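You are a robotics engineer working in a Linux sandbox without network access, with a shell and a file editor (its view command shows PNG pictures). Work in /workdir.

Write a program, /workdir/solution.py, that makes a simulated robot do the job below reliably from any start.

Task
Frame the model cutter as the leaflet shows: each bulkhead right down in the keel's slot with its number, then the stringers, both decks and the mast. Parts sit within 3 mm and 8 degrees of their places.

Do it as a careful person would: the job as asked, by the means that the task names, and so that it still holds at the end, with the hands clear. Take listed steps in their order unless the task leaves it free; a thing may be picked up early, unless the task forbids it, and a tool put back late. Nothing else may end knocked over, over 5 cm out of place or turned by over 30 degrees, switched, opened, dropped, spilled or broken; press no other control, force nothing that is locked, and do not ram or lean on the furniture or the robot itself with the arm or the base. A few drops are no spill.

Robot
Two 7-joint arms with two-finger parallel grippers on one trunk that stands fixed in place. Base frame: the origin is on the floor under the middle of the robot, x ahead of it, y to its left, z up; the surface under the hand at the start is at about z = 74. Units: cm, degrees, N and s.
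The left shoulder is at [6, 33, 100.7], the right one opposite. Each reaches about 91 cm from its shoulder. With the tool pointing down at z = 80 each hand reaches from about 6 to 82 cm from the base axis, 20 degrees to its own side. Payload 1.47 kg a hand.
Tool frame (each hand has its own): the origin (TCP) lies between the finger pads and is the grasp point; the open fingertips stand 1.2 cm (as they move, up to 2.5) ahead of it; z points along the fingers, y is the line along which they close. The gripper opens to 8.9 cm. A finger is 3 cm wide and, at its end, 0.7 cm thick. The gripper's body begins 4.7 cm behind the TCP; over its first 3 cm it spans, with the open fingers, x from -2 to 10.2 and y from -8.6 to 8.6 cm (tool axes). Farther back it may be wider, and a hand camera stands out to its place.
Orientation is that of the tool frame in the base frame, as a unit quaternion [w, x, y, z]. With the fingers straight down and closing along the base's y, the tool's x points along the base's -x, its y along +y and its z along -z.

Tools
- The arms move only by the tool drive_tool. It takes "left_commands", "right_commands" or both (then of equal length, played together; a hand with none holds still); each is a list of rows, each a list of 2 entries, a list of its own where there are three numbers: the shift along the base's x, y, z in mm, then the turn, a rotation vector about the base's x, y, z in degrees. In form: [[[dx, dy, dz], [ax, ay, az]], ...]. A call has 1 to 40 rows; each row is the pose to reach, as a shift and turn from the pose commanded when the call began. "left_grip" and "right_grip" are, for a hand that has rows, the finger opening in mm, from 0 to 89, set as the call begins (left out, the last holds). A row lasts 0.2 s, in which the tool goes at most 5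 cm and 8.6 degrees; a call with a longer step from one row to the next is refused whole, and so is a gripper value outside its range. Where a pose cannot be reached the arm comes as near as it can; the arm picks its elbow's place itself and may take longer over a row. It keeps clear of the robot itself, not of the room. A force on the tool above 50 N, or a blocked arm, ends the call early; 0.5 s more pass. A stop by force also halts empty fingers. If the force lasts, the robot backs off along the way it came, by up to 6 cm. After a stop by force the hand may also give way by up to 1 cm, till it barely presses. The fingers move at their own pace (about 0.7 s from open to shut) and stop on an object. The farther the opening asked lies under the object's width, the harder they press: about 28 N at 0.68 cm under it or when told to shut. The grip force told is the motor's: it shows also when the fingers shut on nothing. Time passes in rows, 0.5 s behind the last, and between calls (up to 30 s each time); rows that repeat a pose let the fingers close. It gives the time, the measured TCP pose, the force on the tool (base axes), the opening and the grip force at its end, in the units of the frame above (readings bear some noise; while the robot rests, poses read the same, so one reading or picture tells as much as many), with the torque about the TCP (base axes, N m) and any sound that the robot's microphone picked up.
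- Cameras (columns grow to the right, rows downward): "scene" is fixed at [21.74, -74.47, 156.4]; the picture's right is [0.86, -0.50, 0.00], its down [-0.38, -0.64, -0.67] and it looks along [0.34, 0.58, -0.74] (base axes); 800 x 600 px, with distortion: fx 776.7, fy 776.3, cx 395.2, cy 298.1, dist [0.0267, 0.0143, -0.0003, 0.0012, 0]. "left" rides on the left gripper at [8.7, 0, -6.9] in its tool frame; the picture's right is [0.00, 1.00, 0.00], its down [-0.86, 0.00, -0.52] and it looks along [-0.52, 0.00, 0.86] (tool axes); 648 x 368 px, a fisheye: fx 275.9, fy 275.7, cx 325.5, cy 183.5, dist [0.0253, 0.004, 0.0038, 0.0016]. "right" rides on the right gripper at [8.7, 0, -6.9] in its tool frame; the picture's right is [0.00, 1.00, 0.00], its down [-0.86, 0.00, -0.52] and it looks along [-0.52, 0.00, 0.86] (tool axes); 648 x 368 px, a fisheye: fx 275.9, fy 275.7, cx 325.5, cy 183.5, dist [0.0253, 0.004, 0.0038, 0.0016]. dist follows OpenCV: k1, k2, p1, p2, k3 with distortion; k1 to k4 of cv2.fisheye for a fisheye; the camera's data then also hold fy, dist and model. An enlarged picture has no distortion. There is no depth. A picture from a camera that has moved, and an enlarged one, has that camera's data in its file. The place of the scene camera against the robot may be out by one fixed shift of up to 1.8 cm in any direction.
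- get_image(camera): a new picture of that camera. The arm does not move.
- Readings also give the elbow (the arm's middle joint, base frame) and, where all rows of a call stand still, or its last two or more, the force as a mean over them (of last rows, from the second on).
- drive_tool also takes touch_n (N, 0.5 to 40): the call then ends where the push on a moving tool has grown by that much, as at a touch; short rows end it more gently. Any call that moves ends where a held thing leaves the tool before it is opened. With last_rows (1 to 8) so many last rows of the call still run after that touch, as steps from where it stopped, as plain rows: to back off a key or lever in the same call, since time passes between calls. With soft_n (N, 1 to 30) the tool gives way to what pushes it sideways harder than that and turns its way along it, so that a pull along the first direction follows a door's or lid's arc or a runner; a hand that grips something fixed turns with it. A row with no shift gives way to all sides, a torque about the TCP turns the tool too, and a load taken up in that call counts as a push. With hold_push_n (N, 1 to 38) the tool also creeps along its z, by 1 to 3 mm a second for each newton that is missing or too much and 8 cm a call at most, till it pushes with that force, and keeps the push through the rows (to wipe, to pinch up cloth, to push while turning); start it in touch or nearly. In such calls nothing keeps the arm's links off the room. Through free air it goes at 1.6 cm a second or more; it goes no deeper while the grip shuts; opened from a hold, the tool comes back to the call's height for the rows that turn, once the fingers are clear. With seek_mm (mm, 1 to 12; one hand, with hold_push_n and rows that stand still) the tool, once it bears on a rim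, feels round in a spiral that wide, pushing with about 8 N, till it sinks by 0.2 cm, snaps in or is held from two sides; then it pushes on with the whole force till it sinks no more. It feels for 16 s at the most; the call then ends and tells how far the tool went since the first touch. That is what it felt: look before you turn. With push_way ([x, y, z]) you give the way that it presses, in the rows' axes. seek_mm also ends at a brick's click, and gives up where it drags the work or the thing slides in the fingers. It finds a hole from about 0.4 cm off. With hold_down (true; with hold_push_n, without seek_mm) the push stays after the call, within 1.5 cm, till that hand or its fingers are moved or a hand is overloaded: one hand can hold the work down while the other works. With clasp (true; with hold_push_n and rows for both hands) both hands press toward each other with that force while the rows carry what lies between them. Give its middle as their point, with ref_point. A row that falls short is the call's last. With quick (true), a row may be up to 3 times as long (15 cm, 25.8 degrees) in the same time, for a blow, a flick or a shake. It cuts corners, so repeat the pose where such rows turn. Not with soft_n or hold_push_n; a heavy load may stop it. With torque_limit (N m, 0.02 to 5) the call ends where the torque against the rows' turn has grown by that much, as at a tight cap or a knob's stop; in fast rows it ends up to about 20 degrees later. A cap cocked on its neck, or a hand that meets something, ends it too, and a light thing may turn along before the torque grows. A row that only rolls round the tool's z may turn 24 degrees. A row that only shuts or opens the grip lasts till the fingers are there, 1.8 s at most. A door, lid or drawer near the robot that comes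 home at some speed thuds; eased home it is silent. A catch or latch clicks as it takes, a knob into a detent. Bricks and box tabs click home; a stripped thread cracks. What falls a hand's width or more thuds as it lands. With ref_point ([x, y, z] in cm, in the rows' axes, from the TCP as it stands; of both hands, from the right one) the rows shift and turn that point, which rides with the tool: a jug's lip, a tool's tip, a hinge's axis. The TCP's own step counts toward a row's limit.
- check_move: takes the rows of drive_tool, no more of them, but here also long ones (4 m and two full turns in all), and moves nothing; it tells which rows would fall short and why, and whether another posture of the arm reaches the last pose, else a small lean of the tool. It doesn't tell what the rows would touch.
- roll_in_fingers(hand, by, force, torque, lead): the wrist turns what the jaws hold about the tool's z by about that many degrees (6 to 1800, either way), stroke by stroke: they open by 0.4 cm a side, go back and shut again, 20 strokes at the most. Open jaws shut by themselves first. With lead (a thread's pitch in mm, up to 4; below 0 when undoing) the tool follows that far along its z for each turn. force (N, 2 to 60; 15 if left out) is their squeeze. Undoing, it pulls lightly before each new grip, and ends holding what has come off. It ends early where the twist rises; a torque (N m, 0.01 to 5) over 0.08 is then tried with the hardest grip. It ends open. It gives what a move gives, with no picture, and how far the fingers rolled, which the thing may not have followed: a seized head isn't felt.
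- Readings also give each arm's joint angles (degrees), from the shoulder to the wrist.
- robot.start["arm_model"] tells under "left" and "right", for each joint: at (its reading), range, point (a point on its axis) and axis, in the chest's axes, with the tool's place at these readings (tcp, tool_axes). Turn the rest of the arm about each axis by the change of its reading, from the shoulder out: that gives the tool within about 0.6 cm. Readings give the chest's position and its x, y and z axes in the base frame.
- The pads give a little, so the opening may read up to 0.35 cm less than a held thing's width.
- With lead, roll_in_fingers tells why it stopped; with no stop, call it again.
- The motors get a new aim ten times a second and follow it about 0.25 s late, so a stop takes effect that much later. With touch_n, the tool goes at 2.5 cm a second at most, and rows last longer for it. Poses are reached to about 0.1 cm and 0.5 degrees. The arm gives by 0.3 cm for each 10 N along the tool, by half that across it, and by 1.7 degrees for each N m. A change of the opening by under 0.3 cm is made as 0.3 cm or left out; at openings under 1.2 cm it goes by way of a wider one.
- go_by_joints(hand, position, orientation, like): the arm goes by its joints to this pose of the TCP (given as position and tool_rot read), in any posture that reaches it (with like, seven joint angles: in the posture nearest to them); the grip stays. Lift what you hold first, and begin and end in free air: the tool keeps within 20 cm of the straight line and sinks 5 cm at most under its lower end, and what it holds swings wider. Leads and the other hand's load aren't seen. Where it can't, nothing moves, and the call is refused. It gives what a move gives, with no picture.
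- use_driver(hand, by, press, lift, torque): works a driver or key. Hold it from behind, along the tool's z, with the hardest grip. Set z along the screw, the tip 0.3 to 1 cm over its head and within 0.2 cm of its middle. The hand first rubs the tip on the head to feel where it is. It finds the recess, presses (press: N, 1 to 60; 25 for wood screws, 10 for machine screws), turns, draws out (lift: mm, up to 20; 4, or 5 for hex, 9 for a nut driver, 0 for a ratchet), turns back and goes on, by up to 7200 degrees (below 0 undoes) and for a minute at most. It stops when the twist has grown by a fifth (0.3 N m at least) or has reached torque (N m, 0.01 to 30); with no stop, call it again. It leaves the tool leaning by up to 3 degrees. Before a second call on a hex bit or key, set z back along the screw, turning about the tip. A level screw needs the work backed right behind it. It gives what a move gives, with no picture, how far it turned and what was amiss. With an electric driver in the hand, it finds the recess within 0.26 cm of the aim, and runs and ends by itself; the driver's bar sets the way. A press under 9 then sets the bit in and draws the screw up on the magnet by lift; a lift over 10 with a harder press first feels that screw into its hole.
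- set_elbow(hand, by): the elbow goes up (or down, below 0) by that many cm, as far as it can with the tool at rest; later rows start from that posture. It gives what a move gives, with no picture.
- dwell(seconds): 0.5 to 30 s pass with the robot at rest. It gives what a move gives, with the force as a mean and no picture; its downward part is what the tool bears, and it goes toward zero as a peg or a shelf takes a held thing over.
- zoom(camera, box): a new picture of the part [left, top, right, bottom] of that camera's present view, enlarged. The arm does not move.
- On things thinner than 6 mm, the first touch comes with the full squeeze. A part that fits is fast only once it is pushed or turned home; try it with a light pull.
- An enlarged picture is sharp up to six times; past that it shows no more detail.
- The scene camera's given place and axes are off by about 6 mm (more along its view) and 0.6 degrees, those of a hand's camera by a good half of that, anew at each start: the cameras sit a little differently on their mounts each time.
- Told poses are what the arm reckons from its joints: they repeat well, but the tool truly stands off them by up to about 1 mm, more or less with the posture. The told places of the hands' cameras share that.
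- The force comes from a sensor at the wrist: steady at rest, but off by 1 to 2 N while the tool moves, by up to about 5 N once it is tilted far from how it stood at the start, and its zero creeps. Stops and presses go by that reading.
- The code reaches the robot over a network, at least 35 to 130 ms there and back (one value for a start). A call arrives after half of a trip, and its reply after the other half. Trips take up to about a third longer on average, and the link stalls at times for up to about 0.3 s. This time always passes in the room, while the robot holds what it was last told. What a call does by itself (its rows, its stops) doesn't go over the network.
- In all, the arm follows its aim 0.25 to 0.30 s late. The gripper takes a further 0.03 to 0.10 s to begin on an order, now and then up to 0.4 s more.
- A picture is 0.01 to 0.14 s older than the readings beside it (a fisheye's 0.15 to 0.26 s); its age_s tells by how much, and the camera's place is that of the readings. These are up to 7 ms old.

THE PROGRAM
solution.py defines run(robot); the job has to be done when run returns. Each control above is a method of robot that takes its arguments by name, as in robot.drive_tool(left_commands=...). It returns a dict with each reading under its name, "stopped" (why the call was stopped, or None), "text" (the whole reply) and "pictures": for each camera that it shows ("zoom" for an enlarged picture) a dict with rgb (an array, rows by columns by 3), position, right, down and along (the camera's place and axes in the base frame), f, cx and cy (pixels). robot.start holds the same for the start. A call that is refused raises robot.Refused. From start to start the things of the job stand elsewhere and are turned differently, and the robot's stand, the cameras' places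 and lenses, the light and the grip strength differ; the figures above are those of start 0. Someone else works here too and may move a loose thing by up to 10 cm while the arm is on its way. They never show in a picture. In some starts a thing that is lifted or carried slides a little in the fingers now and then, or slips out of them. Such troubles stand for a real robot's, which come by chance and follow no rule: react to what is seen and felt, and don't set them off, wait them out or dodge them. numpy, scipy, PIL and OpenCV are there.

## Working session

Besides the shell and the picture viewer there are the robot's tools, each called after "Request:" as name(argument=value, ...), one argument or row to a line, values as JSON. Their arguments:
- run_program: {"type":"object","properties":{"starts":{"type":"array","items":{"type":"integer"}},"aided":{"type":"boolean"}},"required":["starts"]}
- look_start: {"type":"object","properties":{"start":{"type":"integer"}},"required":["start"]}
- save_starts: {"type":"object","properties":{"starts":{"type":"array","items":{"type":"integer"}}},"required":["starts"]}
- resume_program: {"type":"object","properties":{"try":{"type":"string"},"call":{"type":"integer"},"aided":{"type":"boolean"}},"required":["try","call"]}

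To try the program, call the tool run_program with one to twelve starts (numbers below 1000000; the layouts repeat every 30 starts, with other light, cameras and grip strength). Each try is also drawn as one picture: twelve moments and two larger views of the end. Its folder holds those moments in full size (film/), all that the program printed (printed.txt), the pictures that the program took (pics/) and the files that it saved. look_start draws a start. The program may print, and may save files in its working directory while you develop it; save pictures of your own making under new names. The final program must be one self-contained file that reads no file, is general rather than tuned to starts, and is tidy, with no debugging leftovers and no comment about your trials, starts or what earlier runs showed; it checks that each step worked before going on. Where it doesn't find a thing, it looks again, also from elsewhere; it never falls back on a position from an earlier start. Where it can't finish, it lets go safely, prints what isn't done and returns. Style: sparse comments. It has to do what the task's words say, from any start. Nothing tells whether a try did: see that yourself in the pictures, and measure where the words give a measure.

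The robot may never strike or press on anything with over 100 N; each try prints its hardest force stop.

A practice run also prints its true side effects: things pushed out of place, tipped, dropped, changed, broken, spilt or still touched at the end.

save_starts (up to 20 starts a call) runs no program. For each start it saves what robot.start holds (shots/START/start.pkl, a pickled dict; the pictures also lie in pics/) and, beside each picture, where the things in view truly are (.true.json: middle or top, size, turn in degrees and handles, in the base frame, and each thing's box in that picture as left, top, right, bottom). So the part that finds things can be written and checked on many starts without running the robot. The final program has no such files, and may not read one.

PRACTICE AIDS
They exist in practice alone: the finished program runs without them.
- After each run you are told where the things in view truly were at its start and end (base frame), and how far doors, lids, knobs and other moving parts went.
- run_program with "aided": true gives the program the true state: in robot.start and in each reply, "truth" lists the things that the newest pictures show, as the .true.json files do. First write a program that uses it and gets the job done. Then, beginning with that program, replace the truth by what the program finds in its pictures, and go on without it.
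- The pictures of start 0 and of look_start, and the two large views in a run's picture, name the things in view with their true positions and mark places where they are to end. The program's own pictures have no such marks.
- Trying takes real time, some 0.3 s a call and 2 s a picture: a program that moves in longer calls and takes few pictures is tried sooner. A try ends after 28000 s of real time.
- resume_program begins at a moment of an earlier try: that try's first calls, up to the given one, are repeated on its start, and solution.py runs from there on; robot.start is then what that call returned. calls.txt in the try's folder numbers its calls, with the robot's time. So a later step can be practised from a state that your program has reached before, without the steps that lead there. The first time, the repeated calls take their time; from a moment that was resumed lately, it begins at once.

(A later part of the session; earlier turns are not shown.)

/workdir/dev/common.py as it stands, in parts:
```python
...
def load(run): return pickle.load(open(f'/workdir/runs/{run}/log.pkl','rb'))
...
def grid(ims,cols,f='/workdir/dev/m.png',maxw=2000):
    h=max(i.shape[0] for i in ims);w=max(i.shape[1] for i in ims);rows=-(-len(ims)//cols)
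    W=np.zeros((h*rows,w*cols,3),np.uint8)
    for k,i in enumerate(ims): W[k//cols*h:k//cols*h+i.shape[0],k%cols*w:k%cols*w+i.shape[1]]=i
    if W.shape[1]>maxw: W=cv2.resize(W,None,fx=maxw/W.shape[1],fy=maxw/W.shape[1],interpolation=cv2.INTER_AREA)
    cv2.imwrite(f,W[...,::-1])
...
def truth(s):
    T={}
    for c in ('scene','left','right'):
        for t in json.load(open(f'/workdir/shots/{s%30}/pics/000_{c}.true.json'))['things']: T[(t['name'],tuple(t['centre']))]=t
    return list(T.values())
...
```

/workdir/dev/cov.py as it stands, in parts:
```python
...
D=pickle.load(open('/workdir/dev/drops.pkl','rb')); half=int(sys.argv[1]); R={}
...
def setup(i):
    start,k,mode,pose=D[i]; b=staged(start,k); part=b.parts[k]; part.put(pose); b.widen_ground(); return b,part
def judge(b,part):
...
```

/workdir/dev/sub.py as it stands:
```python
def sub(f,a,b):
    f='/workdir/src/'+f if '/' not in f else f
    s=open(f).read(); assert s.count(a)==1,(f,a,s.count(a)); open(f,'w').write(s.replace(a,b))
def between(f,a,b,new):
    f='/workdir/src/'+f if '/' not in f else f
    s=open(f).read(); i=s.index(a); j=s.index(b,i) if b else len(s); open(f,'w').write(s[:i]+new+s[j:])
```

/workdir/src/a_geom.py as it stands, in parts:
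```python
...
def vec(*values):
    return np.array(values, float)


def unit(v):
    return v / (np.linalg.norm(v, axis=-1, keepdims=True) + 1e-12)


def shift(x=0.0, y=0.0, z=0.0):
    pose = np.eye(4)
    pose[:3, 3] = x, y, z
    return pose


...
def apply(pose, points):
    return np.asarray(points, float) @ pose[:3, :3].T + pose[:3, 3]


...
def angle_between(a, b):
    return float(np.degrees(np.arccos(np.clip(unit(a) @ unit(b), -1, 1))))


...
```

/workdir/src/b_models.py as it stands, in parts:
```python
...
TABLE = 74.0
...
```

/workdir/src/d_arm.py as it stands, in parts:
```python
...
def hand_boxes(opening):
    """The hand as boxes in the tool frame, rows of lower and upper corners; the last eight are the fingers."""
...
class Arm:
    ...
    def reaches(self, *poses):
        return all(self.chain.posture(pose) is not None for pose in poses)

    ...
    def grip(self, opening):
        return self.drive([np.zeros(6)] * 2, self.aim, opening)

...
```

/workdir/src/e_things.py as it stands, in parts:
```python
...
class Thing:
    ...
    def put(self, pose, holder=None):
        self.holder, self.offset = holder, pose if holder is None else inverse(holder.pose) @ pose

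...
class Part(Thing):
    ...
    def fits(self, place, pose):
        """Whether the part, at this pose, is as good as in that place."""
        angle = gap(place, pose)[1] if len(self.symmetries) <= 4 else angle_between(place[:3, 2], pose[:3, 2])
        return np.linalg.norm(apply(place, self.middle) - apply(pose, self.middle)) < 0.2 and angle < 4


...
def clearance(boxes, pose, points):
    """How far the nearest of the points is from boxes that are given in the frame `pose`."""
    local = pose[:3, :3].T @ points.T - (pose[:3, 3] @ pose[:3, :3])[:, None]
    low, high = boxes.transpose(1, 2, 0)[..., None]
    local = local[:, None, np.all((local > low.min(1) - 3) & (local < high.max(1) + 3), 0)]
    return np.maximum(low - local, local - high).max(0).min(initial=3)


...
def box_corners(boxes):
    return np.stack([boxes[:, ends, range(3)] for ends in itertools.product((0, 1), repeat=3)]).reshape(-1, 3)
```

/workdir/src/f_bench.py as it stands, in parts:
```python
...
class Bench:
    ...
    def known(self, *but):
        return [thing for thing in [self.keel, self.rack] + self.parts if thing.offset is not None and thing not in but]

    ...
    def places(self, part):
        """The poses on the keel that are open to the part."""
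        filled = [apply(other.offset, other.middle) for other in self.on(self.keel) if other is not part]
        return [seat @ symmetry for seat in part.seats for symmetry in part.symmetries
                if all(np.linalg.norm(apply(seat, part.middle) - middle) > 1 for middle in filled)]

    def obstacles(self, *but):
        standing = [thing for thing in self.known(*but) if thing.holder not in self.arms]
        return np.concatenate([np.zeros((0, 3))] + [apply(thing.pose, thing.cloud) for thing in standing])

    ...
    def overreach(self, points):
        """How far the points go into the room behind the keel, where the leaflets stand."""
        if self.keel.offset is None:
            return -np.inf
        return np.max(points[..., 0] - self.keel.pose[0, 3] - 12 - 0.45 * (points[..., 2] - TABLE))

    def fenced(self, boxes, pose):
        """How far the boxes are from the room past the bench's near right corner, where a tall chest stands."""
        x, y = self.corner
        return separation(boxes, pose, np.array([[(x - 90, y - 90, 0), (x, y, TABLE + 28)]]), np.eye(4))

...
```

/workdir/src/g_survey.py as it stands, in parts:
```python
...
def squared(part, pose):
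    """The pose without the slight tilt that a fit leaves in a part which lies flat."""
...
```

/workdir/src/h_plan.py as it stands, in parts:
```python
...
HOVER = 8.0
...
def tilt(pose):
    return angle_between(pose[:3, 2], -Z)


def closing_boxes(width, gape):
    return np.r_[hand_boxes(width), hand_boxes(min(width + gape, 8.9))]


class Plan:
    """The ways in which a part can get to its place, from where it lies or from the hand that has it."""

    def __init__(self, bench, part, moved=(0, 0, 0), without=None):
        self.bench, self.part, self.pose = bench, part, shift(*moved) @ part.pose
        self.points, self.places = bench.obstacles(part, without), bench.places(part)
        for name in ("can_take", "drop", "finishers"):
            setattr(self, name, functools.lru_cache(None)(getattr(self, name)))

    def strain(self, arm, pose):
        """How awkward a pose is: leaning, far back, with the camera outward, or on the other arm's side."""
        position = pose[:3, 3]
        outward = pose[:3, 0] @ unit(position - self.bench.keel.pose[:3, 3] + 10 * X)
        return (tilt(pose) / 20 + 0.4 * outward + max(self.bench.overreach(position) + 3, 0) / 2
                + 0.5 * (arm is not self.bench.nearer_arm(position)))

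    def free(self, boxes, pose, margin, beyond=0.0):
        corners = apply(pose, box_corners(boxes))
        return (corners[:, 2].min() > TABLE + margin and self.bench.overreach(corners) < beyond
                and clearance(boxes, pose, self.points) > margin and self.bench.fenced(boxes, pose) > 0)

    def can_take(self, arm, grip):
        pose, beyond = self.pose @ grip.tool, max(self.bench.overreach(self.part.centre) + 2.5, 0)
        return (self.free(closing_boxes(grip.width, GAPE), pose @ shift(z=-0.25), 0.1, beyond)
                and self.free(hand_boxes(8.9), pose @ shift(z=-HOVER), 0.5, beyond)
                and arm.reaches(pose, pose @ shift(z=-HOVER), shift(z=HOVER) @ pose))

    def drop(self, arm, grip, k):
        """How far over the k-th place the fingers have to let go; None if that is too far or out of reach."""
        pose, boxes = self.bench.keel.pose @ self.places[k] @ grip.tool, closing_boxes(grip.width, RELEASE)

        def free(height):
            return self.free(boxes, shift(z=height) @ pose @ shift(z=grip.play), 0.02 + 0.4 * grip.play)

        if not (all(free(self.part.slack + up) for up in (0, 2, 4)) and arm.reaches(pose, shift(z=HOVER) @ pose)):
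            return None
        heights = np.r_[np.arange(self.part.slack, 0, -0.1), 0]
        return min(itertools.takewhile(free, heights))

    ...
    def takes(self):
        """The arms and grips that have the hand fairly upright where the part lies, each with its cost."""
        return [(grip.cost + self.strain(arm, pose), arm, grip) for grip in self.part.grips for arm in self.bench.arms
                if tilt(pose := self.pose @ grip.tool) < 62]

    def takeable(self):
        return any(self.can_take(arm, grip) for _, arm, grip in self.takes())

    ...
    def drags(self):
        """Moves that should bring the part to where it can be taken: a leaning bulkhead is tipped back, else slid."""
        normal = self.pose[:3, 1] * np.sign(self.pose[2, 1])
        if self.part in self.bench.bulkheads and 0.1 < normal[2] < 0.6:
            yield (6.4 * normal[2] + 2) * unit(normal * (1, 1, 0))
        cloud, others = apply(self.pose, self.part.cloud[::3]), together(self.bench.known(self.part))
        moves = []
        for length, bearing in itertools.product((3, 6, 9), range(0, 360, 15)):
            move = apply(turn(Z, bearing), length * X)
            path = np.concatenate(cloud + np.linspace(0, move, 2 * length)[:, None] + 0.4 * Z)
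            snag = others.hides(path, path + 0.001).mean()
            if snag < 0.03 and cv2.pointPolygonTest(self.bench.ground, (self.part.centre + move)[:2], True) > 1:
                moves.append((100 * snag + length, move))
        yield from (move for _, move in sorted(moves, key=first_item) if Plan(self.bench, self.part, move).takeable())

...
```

View /workdir/dev/m.png

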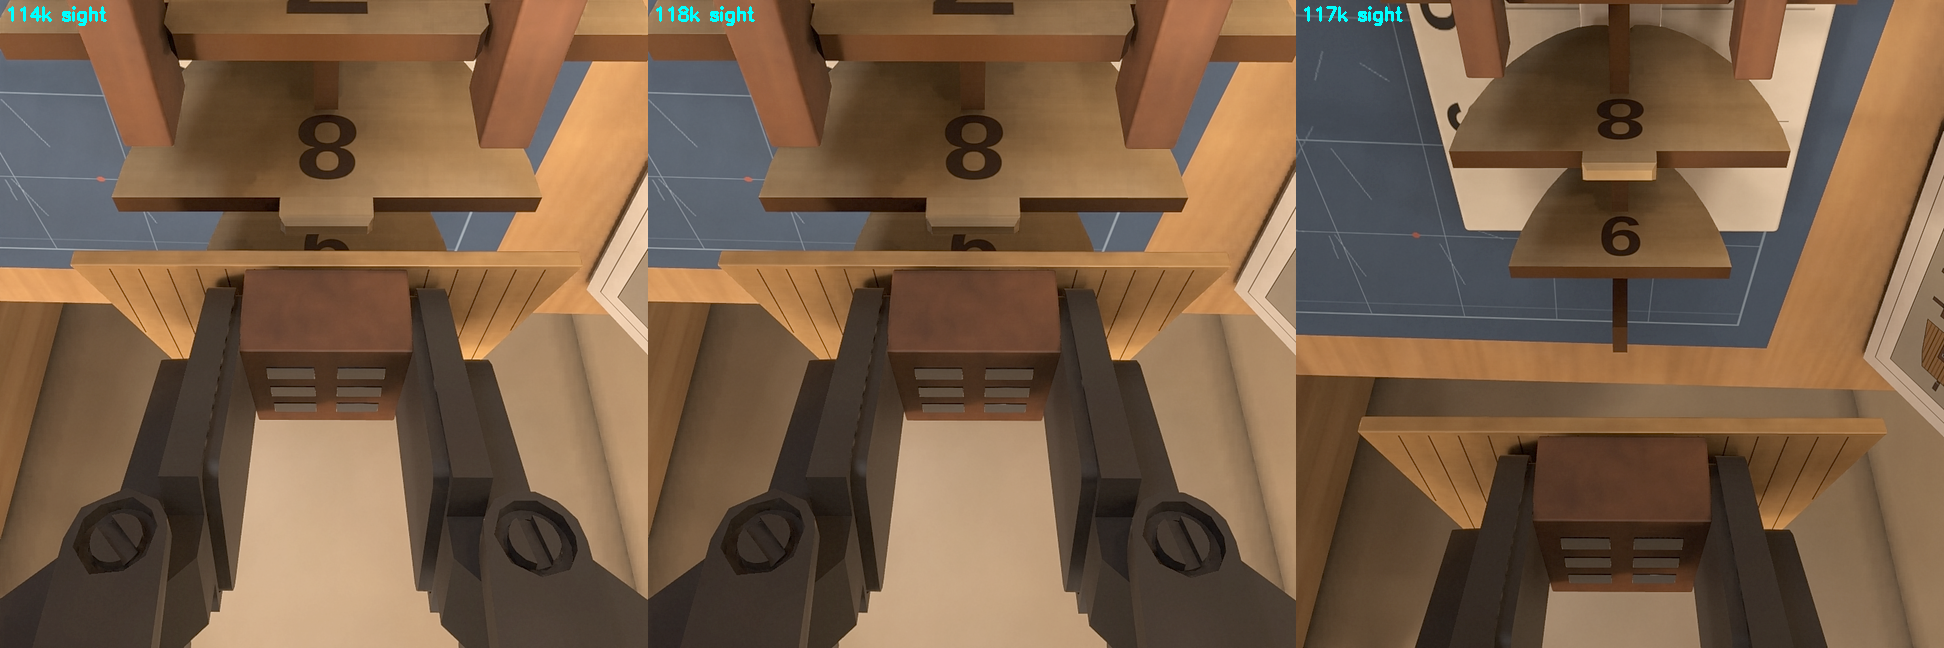

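```bash
cd /workdir; cat > dev/rd.py <<'E'
def render(b,part,size=330,eye=(-1,.5,1.7),span=26,extra=None):
    c=part.centre; f=-unit(np.array(eye,float)); r=unit(np.cross(f,Z)); d=np.cross(f,r); s=size/span
    im=np.full((size,size,3),(60,80,110),np.uint8); zb=np.full((size,size),1e9)
    items=[(t.shape,t.pose,(255,220,60) if t is part else (150,90,70) if t is b.rack else (215,210,200) if t is b.keel else (170,140,90)) for t in b.known()]
    for sh,P,col in items+(extra or []):
        for frame,o,lo,hi in sh.solids:
            T=P@frame; A=apply(T,np.c_[o,np.full(len(o),lo)]); B=apply(T,np.c_[o,np.full(len(o),hi)])
            faces=[(A,-T[:3,2]),(B,T[:3,2])]+[(np.array([A[i-1],A[i],B[i],B[i-1]]),unit(np.cross(A[i]-A[i-1],T[:3,2]))) for i in range(len(o))]
            for F,n in faces:
                if n@f>-.02: continue
                uv=np.c_[(F-c)@r,(F-c)@d]*s+size/2
                if uv.max(0).min()<0 or uv.min(0).max()>size: continue
                m=np.zeros((size,size),np.uint8); cv2.fillPoly(m,[np.round(uv*16).astype(np.int32)],1,8,4); y,x=np.nonzero(m)
                z=((F[0]-c)@n-(x-size/2)/s*(r@n)-(y-size/2)/s*(d@n))/(f@n); ok=z<zb[y,x]
                zb[y[ok],x[ok]]=z[ok]; im[y[ok],x[ok]]=np.array(col)*(.62+.38*n@unit(vec(-.3,.6,1)))
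    return im
E
cat > dev/shw.py <<'E'
ids=[int(a) for a in sys.argv[1:]] if 0 else None
import sys; ids=[int(a) for a in sys.argv[1:]]; sys.argv=['x','0']; __name__='m'
exec(open('/workdir/dev/cov.py').read()); exec(open('/workdir/dev/rd.py').read())
ims=[]
for i in ids:
    b,part=setup(i); im=render(b,part); cv2.putText(im,f'{i} L{D[i][0]} {part.name}',(3,14),0,.5,(255,255,255),1); ims.append(im)
grid(ims,6)
E
sed -i 1d dev/shw.py; sleep 420; cat dev/o0.txt dev/o1.txt | awk '{print $5}' | sort | uniq -c; python dev/shw.py $(grep -h NONE dev/o0.txt dev/o1.txt | cut -d' ' -f1 | sort -n | head -24)
```

```text
     19 NONE
      4 NONE-press
     18 drag
     14 later
    161 take
      1 unblock
```

View /workdir/dev/m.png

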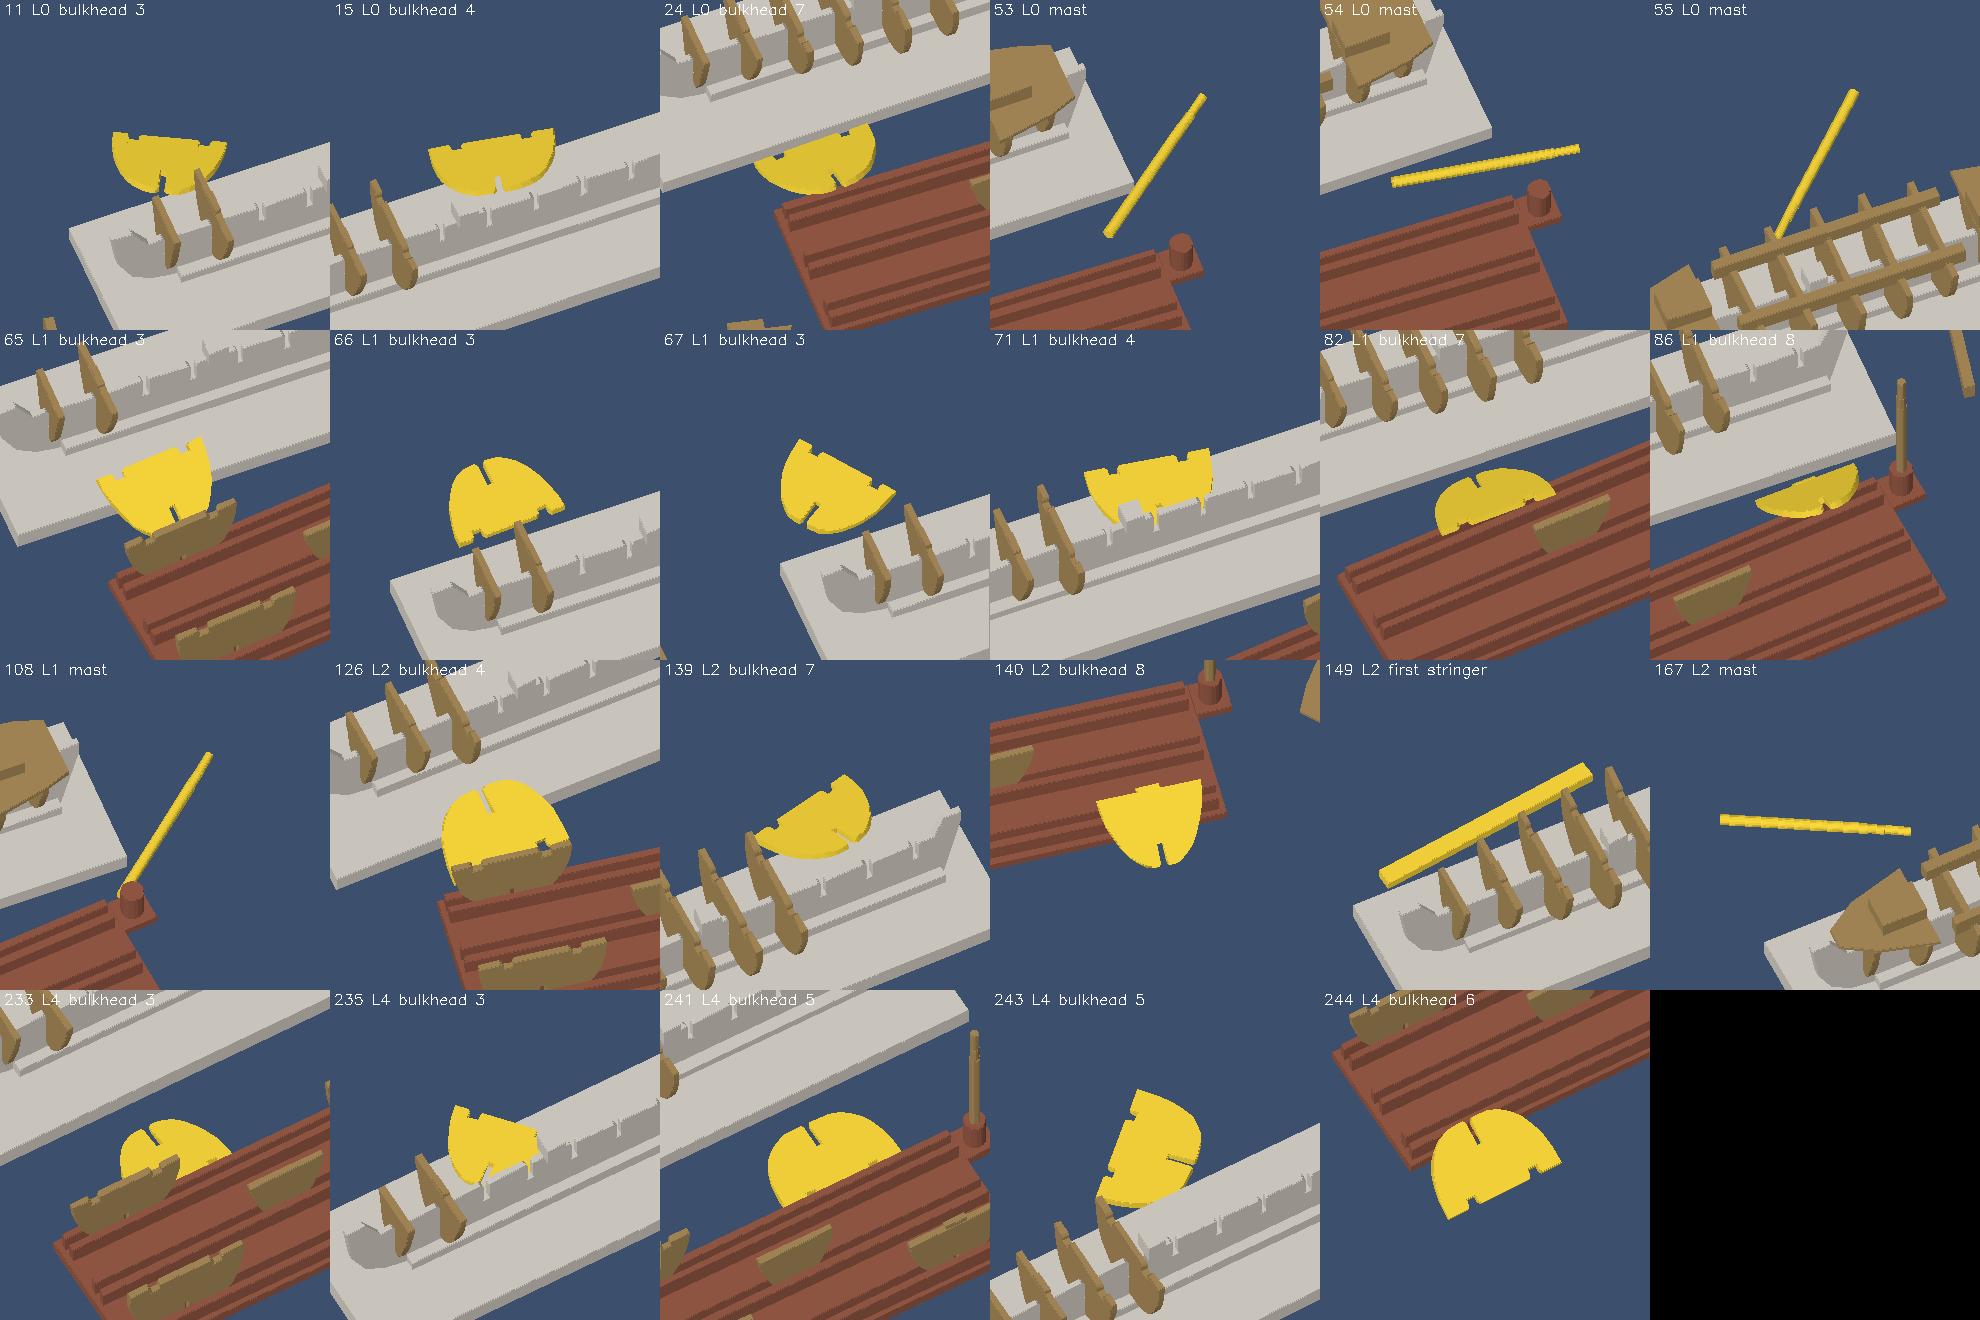

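```bash
cd /workdir; pkill -f dev/cov.py; python - <<'E'
import glob,re
for d in sorted(glob.glob('runs/*')):
    try: L=open(d+'/notes.txt').read().split('\n'); C=open(d+'/calls.txt').read().split('\n')
    except: continue
    if any('DROP' in l for l in L): continue
    for i,l in enumerate(L):
        if 'left the tool' in l or 'slipped out' in l:
            if 'TROUBLE' in l and 'left the tool' in L[i-1]: continue
            nx=[x for x in L[i:i+12] if 'identify' in x and 'False' not in x]
            print(d[5:],'|',L[i-1][:44],'|',re.sub(r'stopped \(.*one','LEFT',l)[:64],'|',nx[0].split('identify')[1][:70] if nx else '')
E
cat dev/mat.py | head -30; grep -l DRAG runs/*/notes.txt
```

```text
016_start4 | [56] 5 lifted 281.8 0.48 None | [56] T the right arm was stopped on its way: stopped in row 5 (r | 
018_start3 | [63 613] grasp None 0.80 0.80 [0.01 -0.03 -0 | [63 617] TROUBLE the right arm did not get to its goal: stopped  | 
018_start3 | [70 679] grasp None 0.80 0.80 [0.02 -0.03 -0 | [70 684] TROUBLE the right arm did not get to its goal: stopped  | 
020_start1 | [43 383] grasp None 0.50 0.48 [0.05 0.01 -0. | [43 385] TROUBLE the bulkhead 6 was not lifted: stopped in row 9 | 
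020_start1 | [55 525]   push [0.14 -0.24] 1.35 [-0.01 -0. | [57 531] TROUBLE the bulkhead 6 has slipped out | 
020_start4 | [39 315] grasp None 0.50 0.48 [-0.01 0.01 -0 | [39 316] TROUBLE the bulkhead 4 was not lifted: stopped in row 6 | 
026_start46 | [43 368] grasp False 0.50 0.53 [-0.01 -0.01  | [43 370] TROUBLE the bulkhead 5 was not lifted: stopped in row 8 |  bulkhead 5 39 0.87 [28.99 -26.25 76.51 -70.14 -67.84 67.8]
026_start50 | [69 735] grasp False 0.80 0.80 [-0.04 -0.04  | [69 738] TROUBLE the first stringer was not lifted: stopped in r |  first stringer 2 0.97 [63.85 19.29 74.02 0.05 -0.08 -9.11]
026_start56 | [26 150] grasp False 0.50 0.48 [0.02 -0.02 - | [26 160] short LEFT [2.04 -0.39 -6.22 0.01 -0.23 25.45] [33.5 17 |  bulkhead 1 2 0.16 [53.84 -0.55 83.25 -0.63 -1.2 1.05]
027_start37 | [55 511] grasp False 0.50 0.49 [-0.01 -0.02  | [55 518] short LEFT [-4.69 -0.35 -7.34 0.09 -0.71 -18.8] [-1.8 0 |  bulkhead 8 39 0.86 [46.41 -30.18 76.05 12.57 -92.24 -105.3]
027_start46 | [85 770] grasp False 0.80 0.80 [-0.04 -0.04  | [85 777] short LEFT [25.95 -5.51 -0.85 -0.34 -0.04 73.86] [43.5  |  second stringer 30 1.00 [48.54 9.63 73.98 -0.19 -0.09 14.46]
027_start53 | [43 345] grasp False 0.50 0.47 [0 0.01 -0.04 | [43 347] TROUBLE the bulkhead 5 was not lifted: stopped in row 5 |  bulkhead 5 2 0.93 [36.91 -27.44 81.21 0.02 -0.01 -98.25]
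027_start57 | [24 129] grasp False 0.50 0.48 [-0 0 -0.1 -0 | [24 131] TROUBLE the bulkhead 1 was not lifted: stopped in row 1 |  bulkhead 1 2 0.87 [32.94 -9.19 80.39 -0.28 0.12 -88.32]
027_start57 | [62 578] grasp False 0.50 0.48 [-0.02 0.04 - | [62 584] short LEFT [15.24 2.34 -7.43 0.39 0.48 53.93] [18.1 -20 |  bulkhead 8 39 0.86 [47.78 -17.18 75.33 90 -32.22 -7.25]
027_start76 | [25 148] grasp False 0.50 0.48 [-0.03 -0 -0. | [25 158] short LEFT [2.01 -0.61 -6.58 -0 0.12 21.49] [34 12.2 2. |  bulkhead 1 38 0.97 [48.06 -1.82 81.18 -0.16 -0.12 151.64]
exec(open('dev/common.py').read())
from scipy.optimize import minimize
def proj(p,P):
    l=apply(inverse(camera_frame(p)),P); uv=pixels(p,l); h,w=p['rgb'].shape[:2]
    return uv,(l[...,2]>1)&(uv[...,0]>2)&(uv[...,0]<w-2)&(uv[...,1]>2)&(uv[...,1]<h-2)
xs=np.arange(10,100,.25); ys=np.arange(-75,35,.25); G=np.stack(np.broadcast_arrays(xs[:,None],ys[None],74.),-1)
ims=[];R=[]
for s in range(30):
    S=pickle.load(open(f'shots/{s}/start.pkl','rb')); M=np.zeros(G.shape[:2],np.uint8)
    for c,p in S['pictures'].items():
        uv,ok=proj(p,G); rgb=sample(cv2.blur(p['rgb'].astype(np.float32),(3,3)),uv)
        M|=ok&(rgb[...,2]>1.08*rgb[...,1])&(rgb[...,2]>1.2*rgb[...,0])&(rgb[...,2]>25)
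    M=cv2.morphologyEx(M,cv2.MORPH_OPEN,np.ones((5,5),np.uint8)); M2=cv2.dilate(M,np.ones((15,15),np.uint8))
    n,lab,st,_=cv2.connectedComponentsWithStats(M2); keep=np.isin(lab,[k for k in range(1,n) if st[k,4]>1500])&(M>0)
    i,j=np.nonzero(keep); box=cv2.boxPoints(cv2.minAreaRect(np.float32(np.c_[xs[i],ys[j]])))
    c=box[np.argmin(box.sum(1))]; d=box[np.argmin(box[:,0]-box[:,1])]; e=box[np.argmax(box[:,0]-box[:,1])]
    T=truth(s); k=[t['centre'] for t in T if t['name']=='cutter keel'][0]; r=[t['centre'] for t in T if t['name']=='number nine bulkhead'][0]
    a=[t['centre'] for t in T if 'aft' in t['name']][0]
    print(s,c.round(1),round(heading(d-c)-90,1),round(float(np.linalg.norm(d-c)),1),round(float(np.linalg.norm(e-c)),1),'keel',(k[:2]-c).round(1),'rack',(r[:2]-c).round(1),'aft',(a[:2]-c).round(1))
runs/022_start12/notes.txt
runs/023_start9/notes.txt
```

```bash
cd /workdir; python - <<'E'
exec(open('dev/common.py').read())
for s in range(0,30):
    T=truth(s); k=[t for t in T if t['name']=='cutter keel'][0]
    o=[(t['name'][:22],np.round(np.array(t['centre'])-(k['centre'][0],k['centre'][1],74),1).tolist(),np.round(t['size'],0).tolist() if s<2 else '',round(t['yaw'])) for t in T if 'leaf' in t['name'] or 'mat' in t['name'].split() or 'sheet' in t['name'] or 'plan' in t['name']]
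    print(s,np.round(k['centre'][:2],1),round(k['yaw']),o)
print({t['name'] for s in range(30) for t in truth(s)})
ims=[pickle.load(open(f'shots/{s}/start.pkl','rb'))['pictures']['scene']['rgb'][100:600,100:800] for s in (0,1,2,4,7,11)]
grid(ims,3)
E
grep -A6 DRAG runs/022_start12/notes.txt runs/023_start9/notes.txt | cut -d/ -f3- | cut -c1-150 | head -50
```

```text
0 [56.5 -9.3] -95 []
1 [ 62.5 -15.5] -95 []
2 [ 53.2 -13.7] -91 []
3 [ 63.9 -22.2] -90 []
4 [ 57.  -16.6] -87 []
5 [ 56.  -10.9] -92 []
6 [ 61.8 -15.8] -90 []
7 [ 57.8 -21.6] -90 []
8 [ 50.7 -16.5] -86 []
9 [ 57.6 -12.7] -84 []
10 [56.9 -9.9] -92 []
11 [ 61.8 -12.2] -96 []
12 [ 58.7 -18.6] -91 []
13 [57.7 -8.3] 89 []
14 [69.3 -9.2] -87 []
15 [ 57.2 -12.2] -95 []
16 [ 51.6 -16.7] -88 []
17 [ 61.9 -11.6] -86 []
18 [ 70.  -10.8] -89 []
19 [62.4 -9.3] -87 []
20 [ 58.5 -14.3] -91 []
21 [ 50.  -15.9] -91 []
22 [ 66.3 -21.4] -86 []
23 [ 52.  -13.2] -91 []
24 [ 66.6 -12.2] -90 []
25 [ 59.2 -10.8] -94 []
26 [ 54.5 -16.5] -87 []
27 [ 56.9 -13.6] -96 []
28 [ 60.4 -14.6] -93 []
29 [57.6 -9. ] -90 []
{'number two bulkhead', 'number eight bulkhead', 'cutter keel', 'number three bulkhead', 'number five bulkhead', 'blunt aft deck', 'stringer', 'wooden mast', 'pointed fore deck', 'mast', 'number six bulkhead', 'number nine bulkhead', 'number seven bulkhead', 'number four bulkhead', 'number one bulkhead', 'bulkhead rack'}
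notes.txt:[28 763] DRAG [40.38 -31.55 83.5 128.16 126.4 -0] [-3.83 0.05 0]
notes.txt-[28 778]   touched [0.02 0.02 0.05 0.24 -0.08 -0.14] [0.2 0 0.1]
notes.txt-[28 782]   dragged [0 -3.83 0.22 0.08 -0.08 -0.14] [0.4 0.3 0.2]
notes.txt-[31 803]   stand keel 0.91 1047 [0 -0.01 -0 0 0 0]
notes.txt-[31 803]   stand rack 0.82 2506 [-0.01 0 0.02 0.02 0 0.03]
notes.txt-[31 803]   identify bulkhead 4 2 0.15 [41.05 -31.65 80.99 -14.06 11.08 -88.28]
notes.txt-[31 803]   identify bulkhead 4 38 0.86 [32.86 -31.44 76.59 68.43 -69.89 -69.82]
--
notes.txt:[28 615] DRAG [43.91 0.41 83.51 -126.99 127.57 0] [-3.45 0.02 0]
notes.txt-[28 634]   touched [0.06 -0.03 -0.06 -0.24 -0.08 -0.1] [-0.2 -0.2 0.7]
notes.txt-[28 637]   dragged [0.03 3.48 0.19 -0.24 -0.08 -0.1] [-0.1 -0.2 0.3]
notes.txt-[31 659]   stand keel 0.96 1691 [0 0 0.02 -0.02 -0.04 0.02]
notes.txt-[31 659]   stand rack 0.90 2218 [0.01 -0 0.01 -0.04 0.01 0.02]
notes.txt-[31 659]   identify bulkhead 3 2 0.19 [44.57 0.42 81.48 10.45 9.56 89.16]
notes.txt-[31 659]   identify bulkhead 3 38 0.85 [36.95 0.44 76.53 -69.43 -69.27 68.92]
```

View /workdir/dev/m.png

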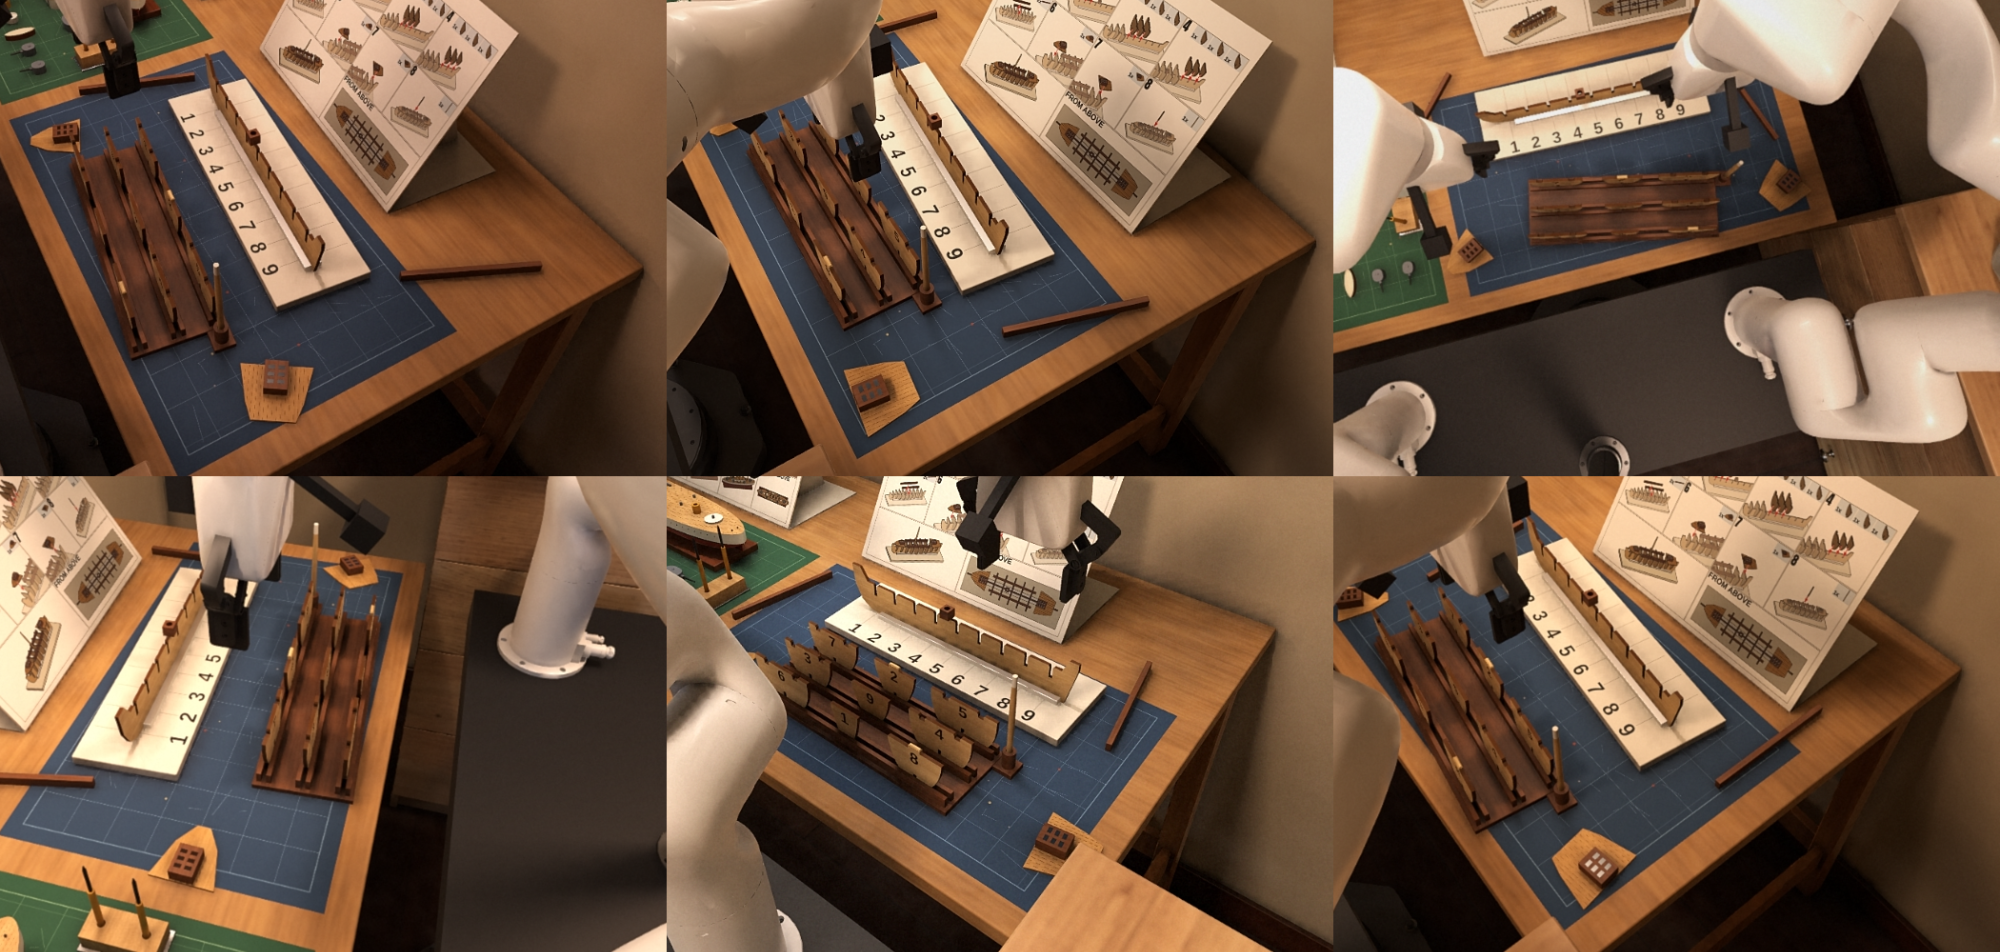

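```bash
cd /workdir; cp -r src old/src6; cat dev/sub.py; cat > dev/tt.py <<'E'
import sys; sys.argv=['x','0']; __name__='m'
exec(open('/workdir/dev/cov.py').read())
b,part=setup(241); print(len(b.obstacles(part)),len(part.grips),len(part.cloud))
import cProfile,pstats
pr=cProfile.Profile(); pr.enable()
for i in range(5): Plan(b,part).takeable()
pr.disable(); pstats.Stats(pr).sort_stats('cumtime').print_stats(14)
E
python dev/tt.py | cut -c1-140
```

```text
def sub(f,a,b):
    f='/workdir/src/'+f if '/' not in f else f
    s=open(f).read(); assert s.count(a)==1,(f,a,s.count(a)); open(f,'w').write(s.replace(a,b))
def between(f,a,b,new):
    f='/workdir/src/'+f if '/' not in f else f
    s=open(f).read(); i=s.index(a); j=s.index(b,i) if b else len(s); open(f,'w').write(s[:i]+new+s[j:])
30579 764 850
         348546 function calls (348501 primitive calls) in 2.748 seconds

   Ordered by: cumulative time
   List reduced from 85 to 14 due to restriction <14>

   ncalls  tottime  percall  cumtime  percall filename:lineno(function)
        5    0.000    0.000    2.744    0.549 /workdir/src/h_plan.py:80(takeable)
        5    0.000    0.000    2.521    0.504 {built-in method builtins.any}
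     1005    0.003    0.000    2.521    0.003 /workdir/src/h_plan.py:81(<genexpr>)
     1000    0.008    0.000    2.518    0.003 /workdir/src/h_plan.py:40(can_take)
     1000    0.003    0.000    2.438    0.002 /workdir/src/h_plan.py:35(free)
      220    0.969    0.004    2.378    0.011 /workdir/src/e_things.py:162(clearance)
    22600    1.427    0.000    1.427    0.000 {method 'reduce' of 'numpy.ufunc' objects}
      440    0.001    0.000    1.390    0.003 {method 'max' of 'numpy.ndarray' objects}
        5    0.011    0.002    0.223    0.045 /workdir/src/h_plan.py:75(takes)
     8640    0.008    0.000    0.180    0.000 /workdir/src/h_plan.py:11(tilt)
     8640    0.030    0.000    0.173    0.000 /workdir/src/a_geom.py:91(angle_between)
    18280    0.036    0.000    0.112    0.000 /workdir/src/a_geom.py:28(unit)
```

```bash
cd /workdir; python - <<'E'
exec(open('dev/sub.py').read())
sub('h_plan.py','    return angle_between(pose[:3, 2], -Z)','    return np.degrees(np.arccos(max(min(-pose[2, 2], 1), -1)))')
between('h_plan.py','    def __init__(self, bench, part, moved','    def strain','''    def __init__(self, bench, part, pose=None, without=None):
        self.bench, self.part, self.pose = bench, part, part.pose if pose is None else pose
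        self.points, self.places = bench.obstacles(part, without), bench.places(part)
        extent = apply(self.pose, part.corners)
        self.beside = self.points[np.all((self.points > extent.min(0) - 2) & (self.points < extent.max(0) + 2), 1)]
        self.beyond = max(bench.overreach(apply(self.pose, part.middle)) + 2.5, 0)
        for name in ("has_room", "can_take", "drop", "finishers"):
            setattr(self, name, functools.lru_cache(None)(getattr(self, name)))

''')
between('h_plan.py','    def free(self, boxes, pose','    def drop(','''    def free(self, boxes, pose, margin, beyond=0.0):
        corners = apply(pose, box_corners(boxes))
        return (corners[:, 2].min() > TABLE + margin and self.bench.overreach(corners) < beyond
                and all(clearance(boxes, pose, points) > margin for points in (self.beside, self.points))
                and self.bench.fenced(boxes, pose) > 0)

    def has_room(self, grip):
        pose = self.pose @ grip.tool
        return (self.free(closing_boxes(grip.width, GAPE), pose @ shift(z=-0.25), 0.1, self.beyond)
                and self.free(hand_boxes(8.9), pose @ shift(z=-HOVER), 0.5, self.beyond))

    def can_take(self, arm, grip):
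        pose = self.pose @ grip.tool
        return self.has_room(grip) and arm.reaches(pose, pose @ shift(z=-HOVER), shift(z=HOVER) @ pose)

''')
sub('h_plan.py','''        return [(grip.cost + self.strain(arm, pose), arm, grip) for grip in self.part.grips for arm in self.bench.arms
                if tilt(pose := self.pose @ grip.tool) < 62]''','''        return [(grip.cost + self.strain(arm, pose), arm, grip) for grip in self.part.grips
                if tilt(pose := self.pose @ grip.tool) < 62 for arm in self.bench.arms]''')
sub('h_plan.py','''        return any(self.can_take(arm, grip) for _, arm, grip in self.takes())''','''        return any(self.can_take(arm, grip) for grip in self.part.grips if tilt(self.pose @ grip.tool) < 62
                   for arm in self.bench.arms)''')
sub('h_plan.py','Plan(self.bench, self.part, move).takeable()','Plan(self.bench, self.part, shift(*move) @ self.pose).takeable()')
sub('/workdir/dev/cov.py','part.put(pose); b.widen','part.put(squared(part,pose)); b.widen')
E
python dev/tt.py | cut -c1-140 | head -12
cat > dev/cov0.py <<'E'
__name__='m'; exec(open('/workdir/dev/cov.py').read())
def clear_rack(b):
    for o in b.bulkheads:
        if o.holder is b.rack: o.put(b.keel.pose@o.seats[0],b.keel)
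for i in range(len(D)):
    if D[i][0]%2!=half: continue
    b,part=setup(i); r=[]
    if any(part.fits(b.keel.pose@p,part.pose) for p in b.places(part)): print(i,'seated'); continue
    for later in (0,1):
        if later: clear_rack(b)
        for GAPE in (1.3,.8,.5): r.append(int(r[-1]==1 and GAPE<1.3 or Plan(b,part).takeable()) if r else int(Plan(b,part).takeable()))
        if r[0]: break
    print(i,''.join(map(str,r)),D[i][:3],flush=True)
E
export OMP_NUM_THREADS=1 OPENBLAS_NUM_THREADS=1; (nohup python dev/cov0.py 0 > dev/o0.txt 2>&1 &); (nohup python dev/cov0.py 1 > dev/o1.txt 2>&1 &); sleep 400; cat dev/o0.txt dev/o1.txt | awk '{print $2}' | sort | uniq -c
```

```text
30579 764 850
         47546 function calls (47501 primitive calls) in 0.243 seconds

   Ordered by: cumulative time
   List reduced from 74 to 14 due to restriction <14>

   ncalls  tottime  percall  cumtime  percall filename:lineno(function)
        5    0.000    0.000    0.236    0.047 /workdir/src/h_plan.py:87(takeable)
        5    0.000    0.000    0.236    0.047 {built-in method builtins.any}
     1005    0.005    0.000    0.236    0.000 /workdir/src/h_plan.py:88(<genexpr>)
     1000    0.002    0.000    0.223    0.000 /workdir/src/h_plan.py:49(can_take)
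      500    0.002    0.000    0.221    0.000 /workdir/src/h_plan.py:44(has_room)
    228 000000
      1 000011
     72 000111
      2 001001
      2 001111
      1 011000
      3 011011
      3 011111
    932 111
```

```bash
cd /workdir; sleep 130; cat dev/o0.txt dev/o1.txt | awk '{print $2}' | sort | uniq -c; cat > dev/tt.py <<'E'
import sys; sys.argv=['x','0']; __name__='m'
exec(open('/workdir/dev/cov.py').read())
from collections import Counter
R={int(l.split()[0]):l.split()[1] for f in '01' for l in open(f'/workdir/dev/o{f}.txt')}
hard=sorted(i for i,r in R.items() if len(r)==6 and r[3]=='0'); pickle.dump(hard,open('/workdir/dev/hard.pkl','wb'))
kind=lambda k:'bulk' if k<9 else 'str' if k<11 else 'deck' if k<13 else 'mast'
C=Counter((kind(D[i][1]),D[i][2]) for i in hard); A=Counter((kind(D[i][1]),D[i][2]) for i in R)
for k in sorted(A): print(k,C[k],A[k])
E
python dev/tt.py; python dev/shw.py $(python -c "
import pickle;h=pickle.load(open('dev/hard.pkl','rb'));print(*h[:72:2])")
```

```text
    308 000000
      2 000001
      1 000011
     98 000111
      4 001001
      3 001111
      1 011000
      5 011011
      3 011111
   1204 111
('bulk', 'hover') 93 262
('bulk', 'lift') 51 263
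('bulk', 'way') 138 524
('deck', 'hover') 0 58
('deck', 'lift') 0 58
('deck', 'way') 5 116
('mast', 'hover') 11 29
('mast', 'lift') 2 29
('mast', 'way') 9 58
('str', 'hover') 0 58
('str', 'lift') 0 58
('str', 'way') 12 116
```

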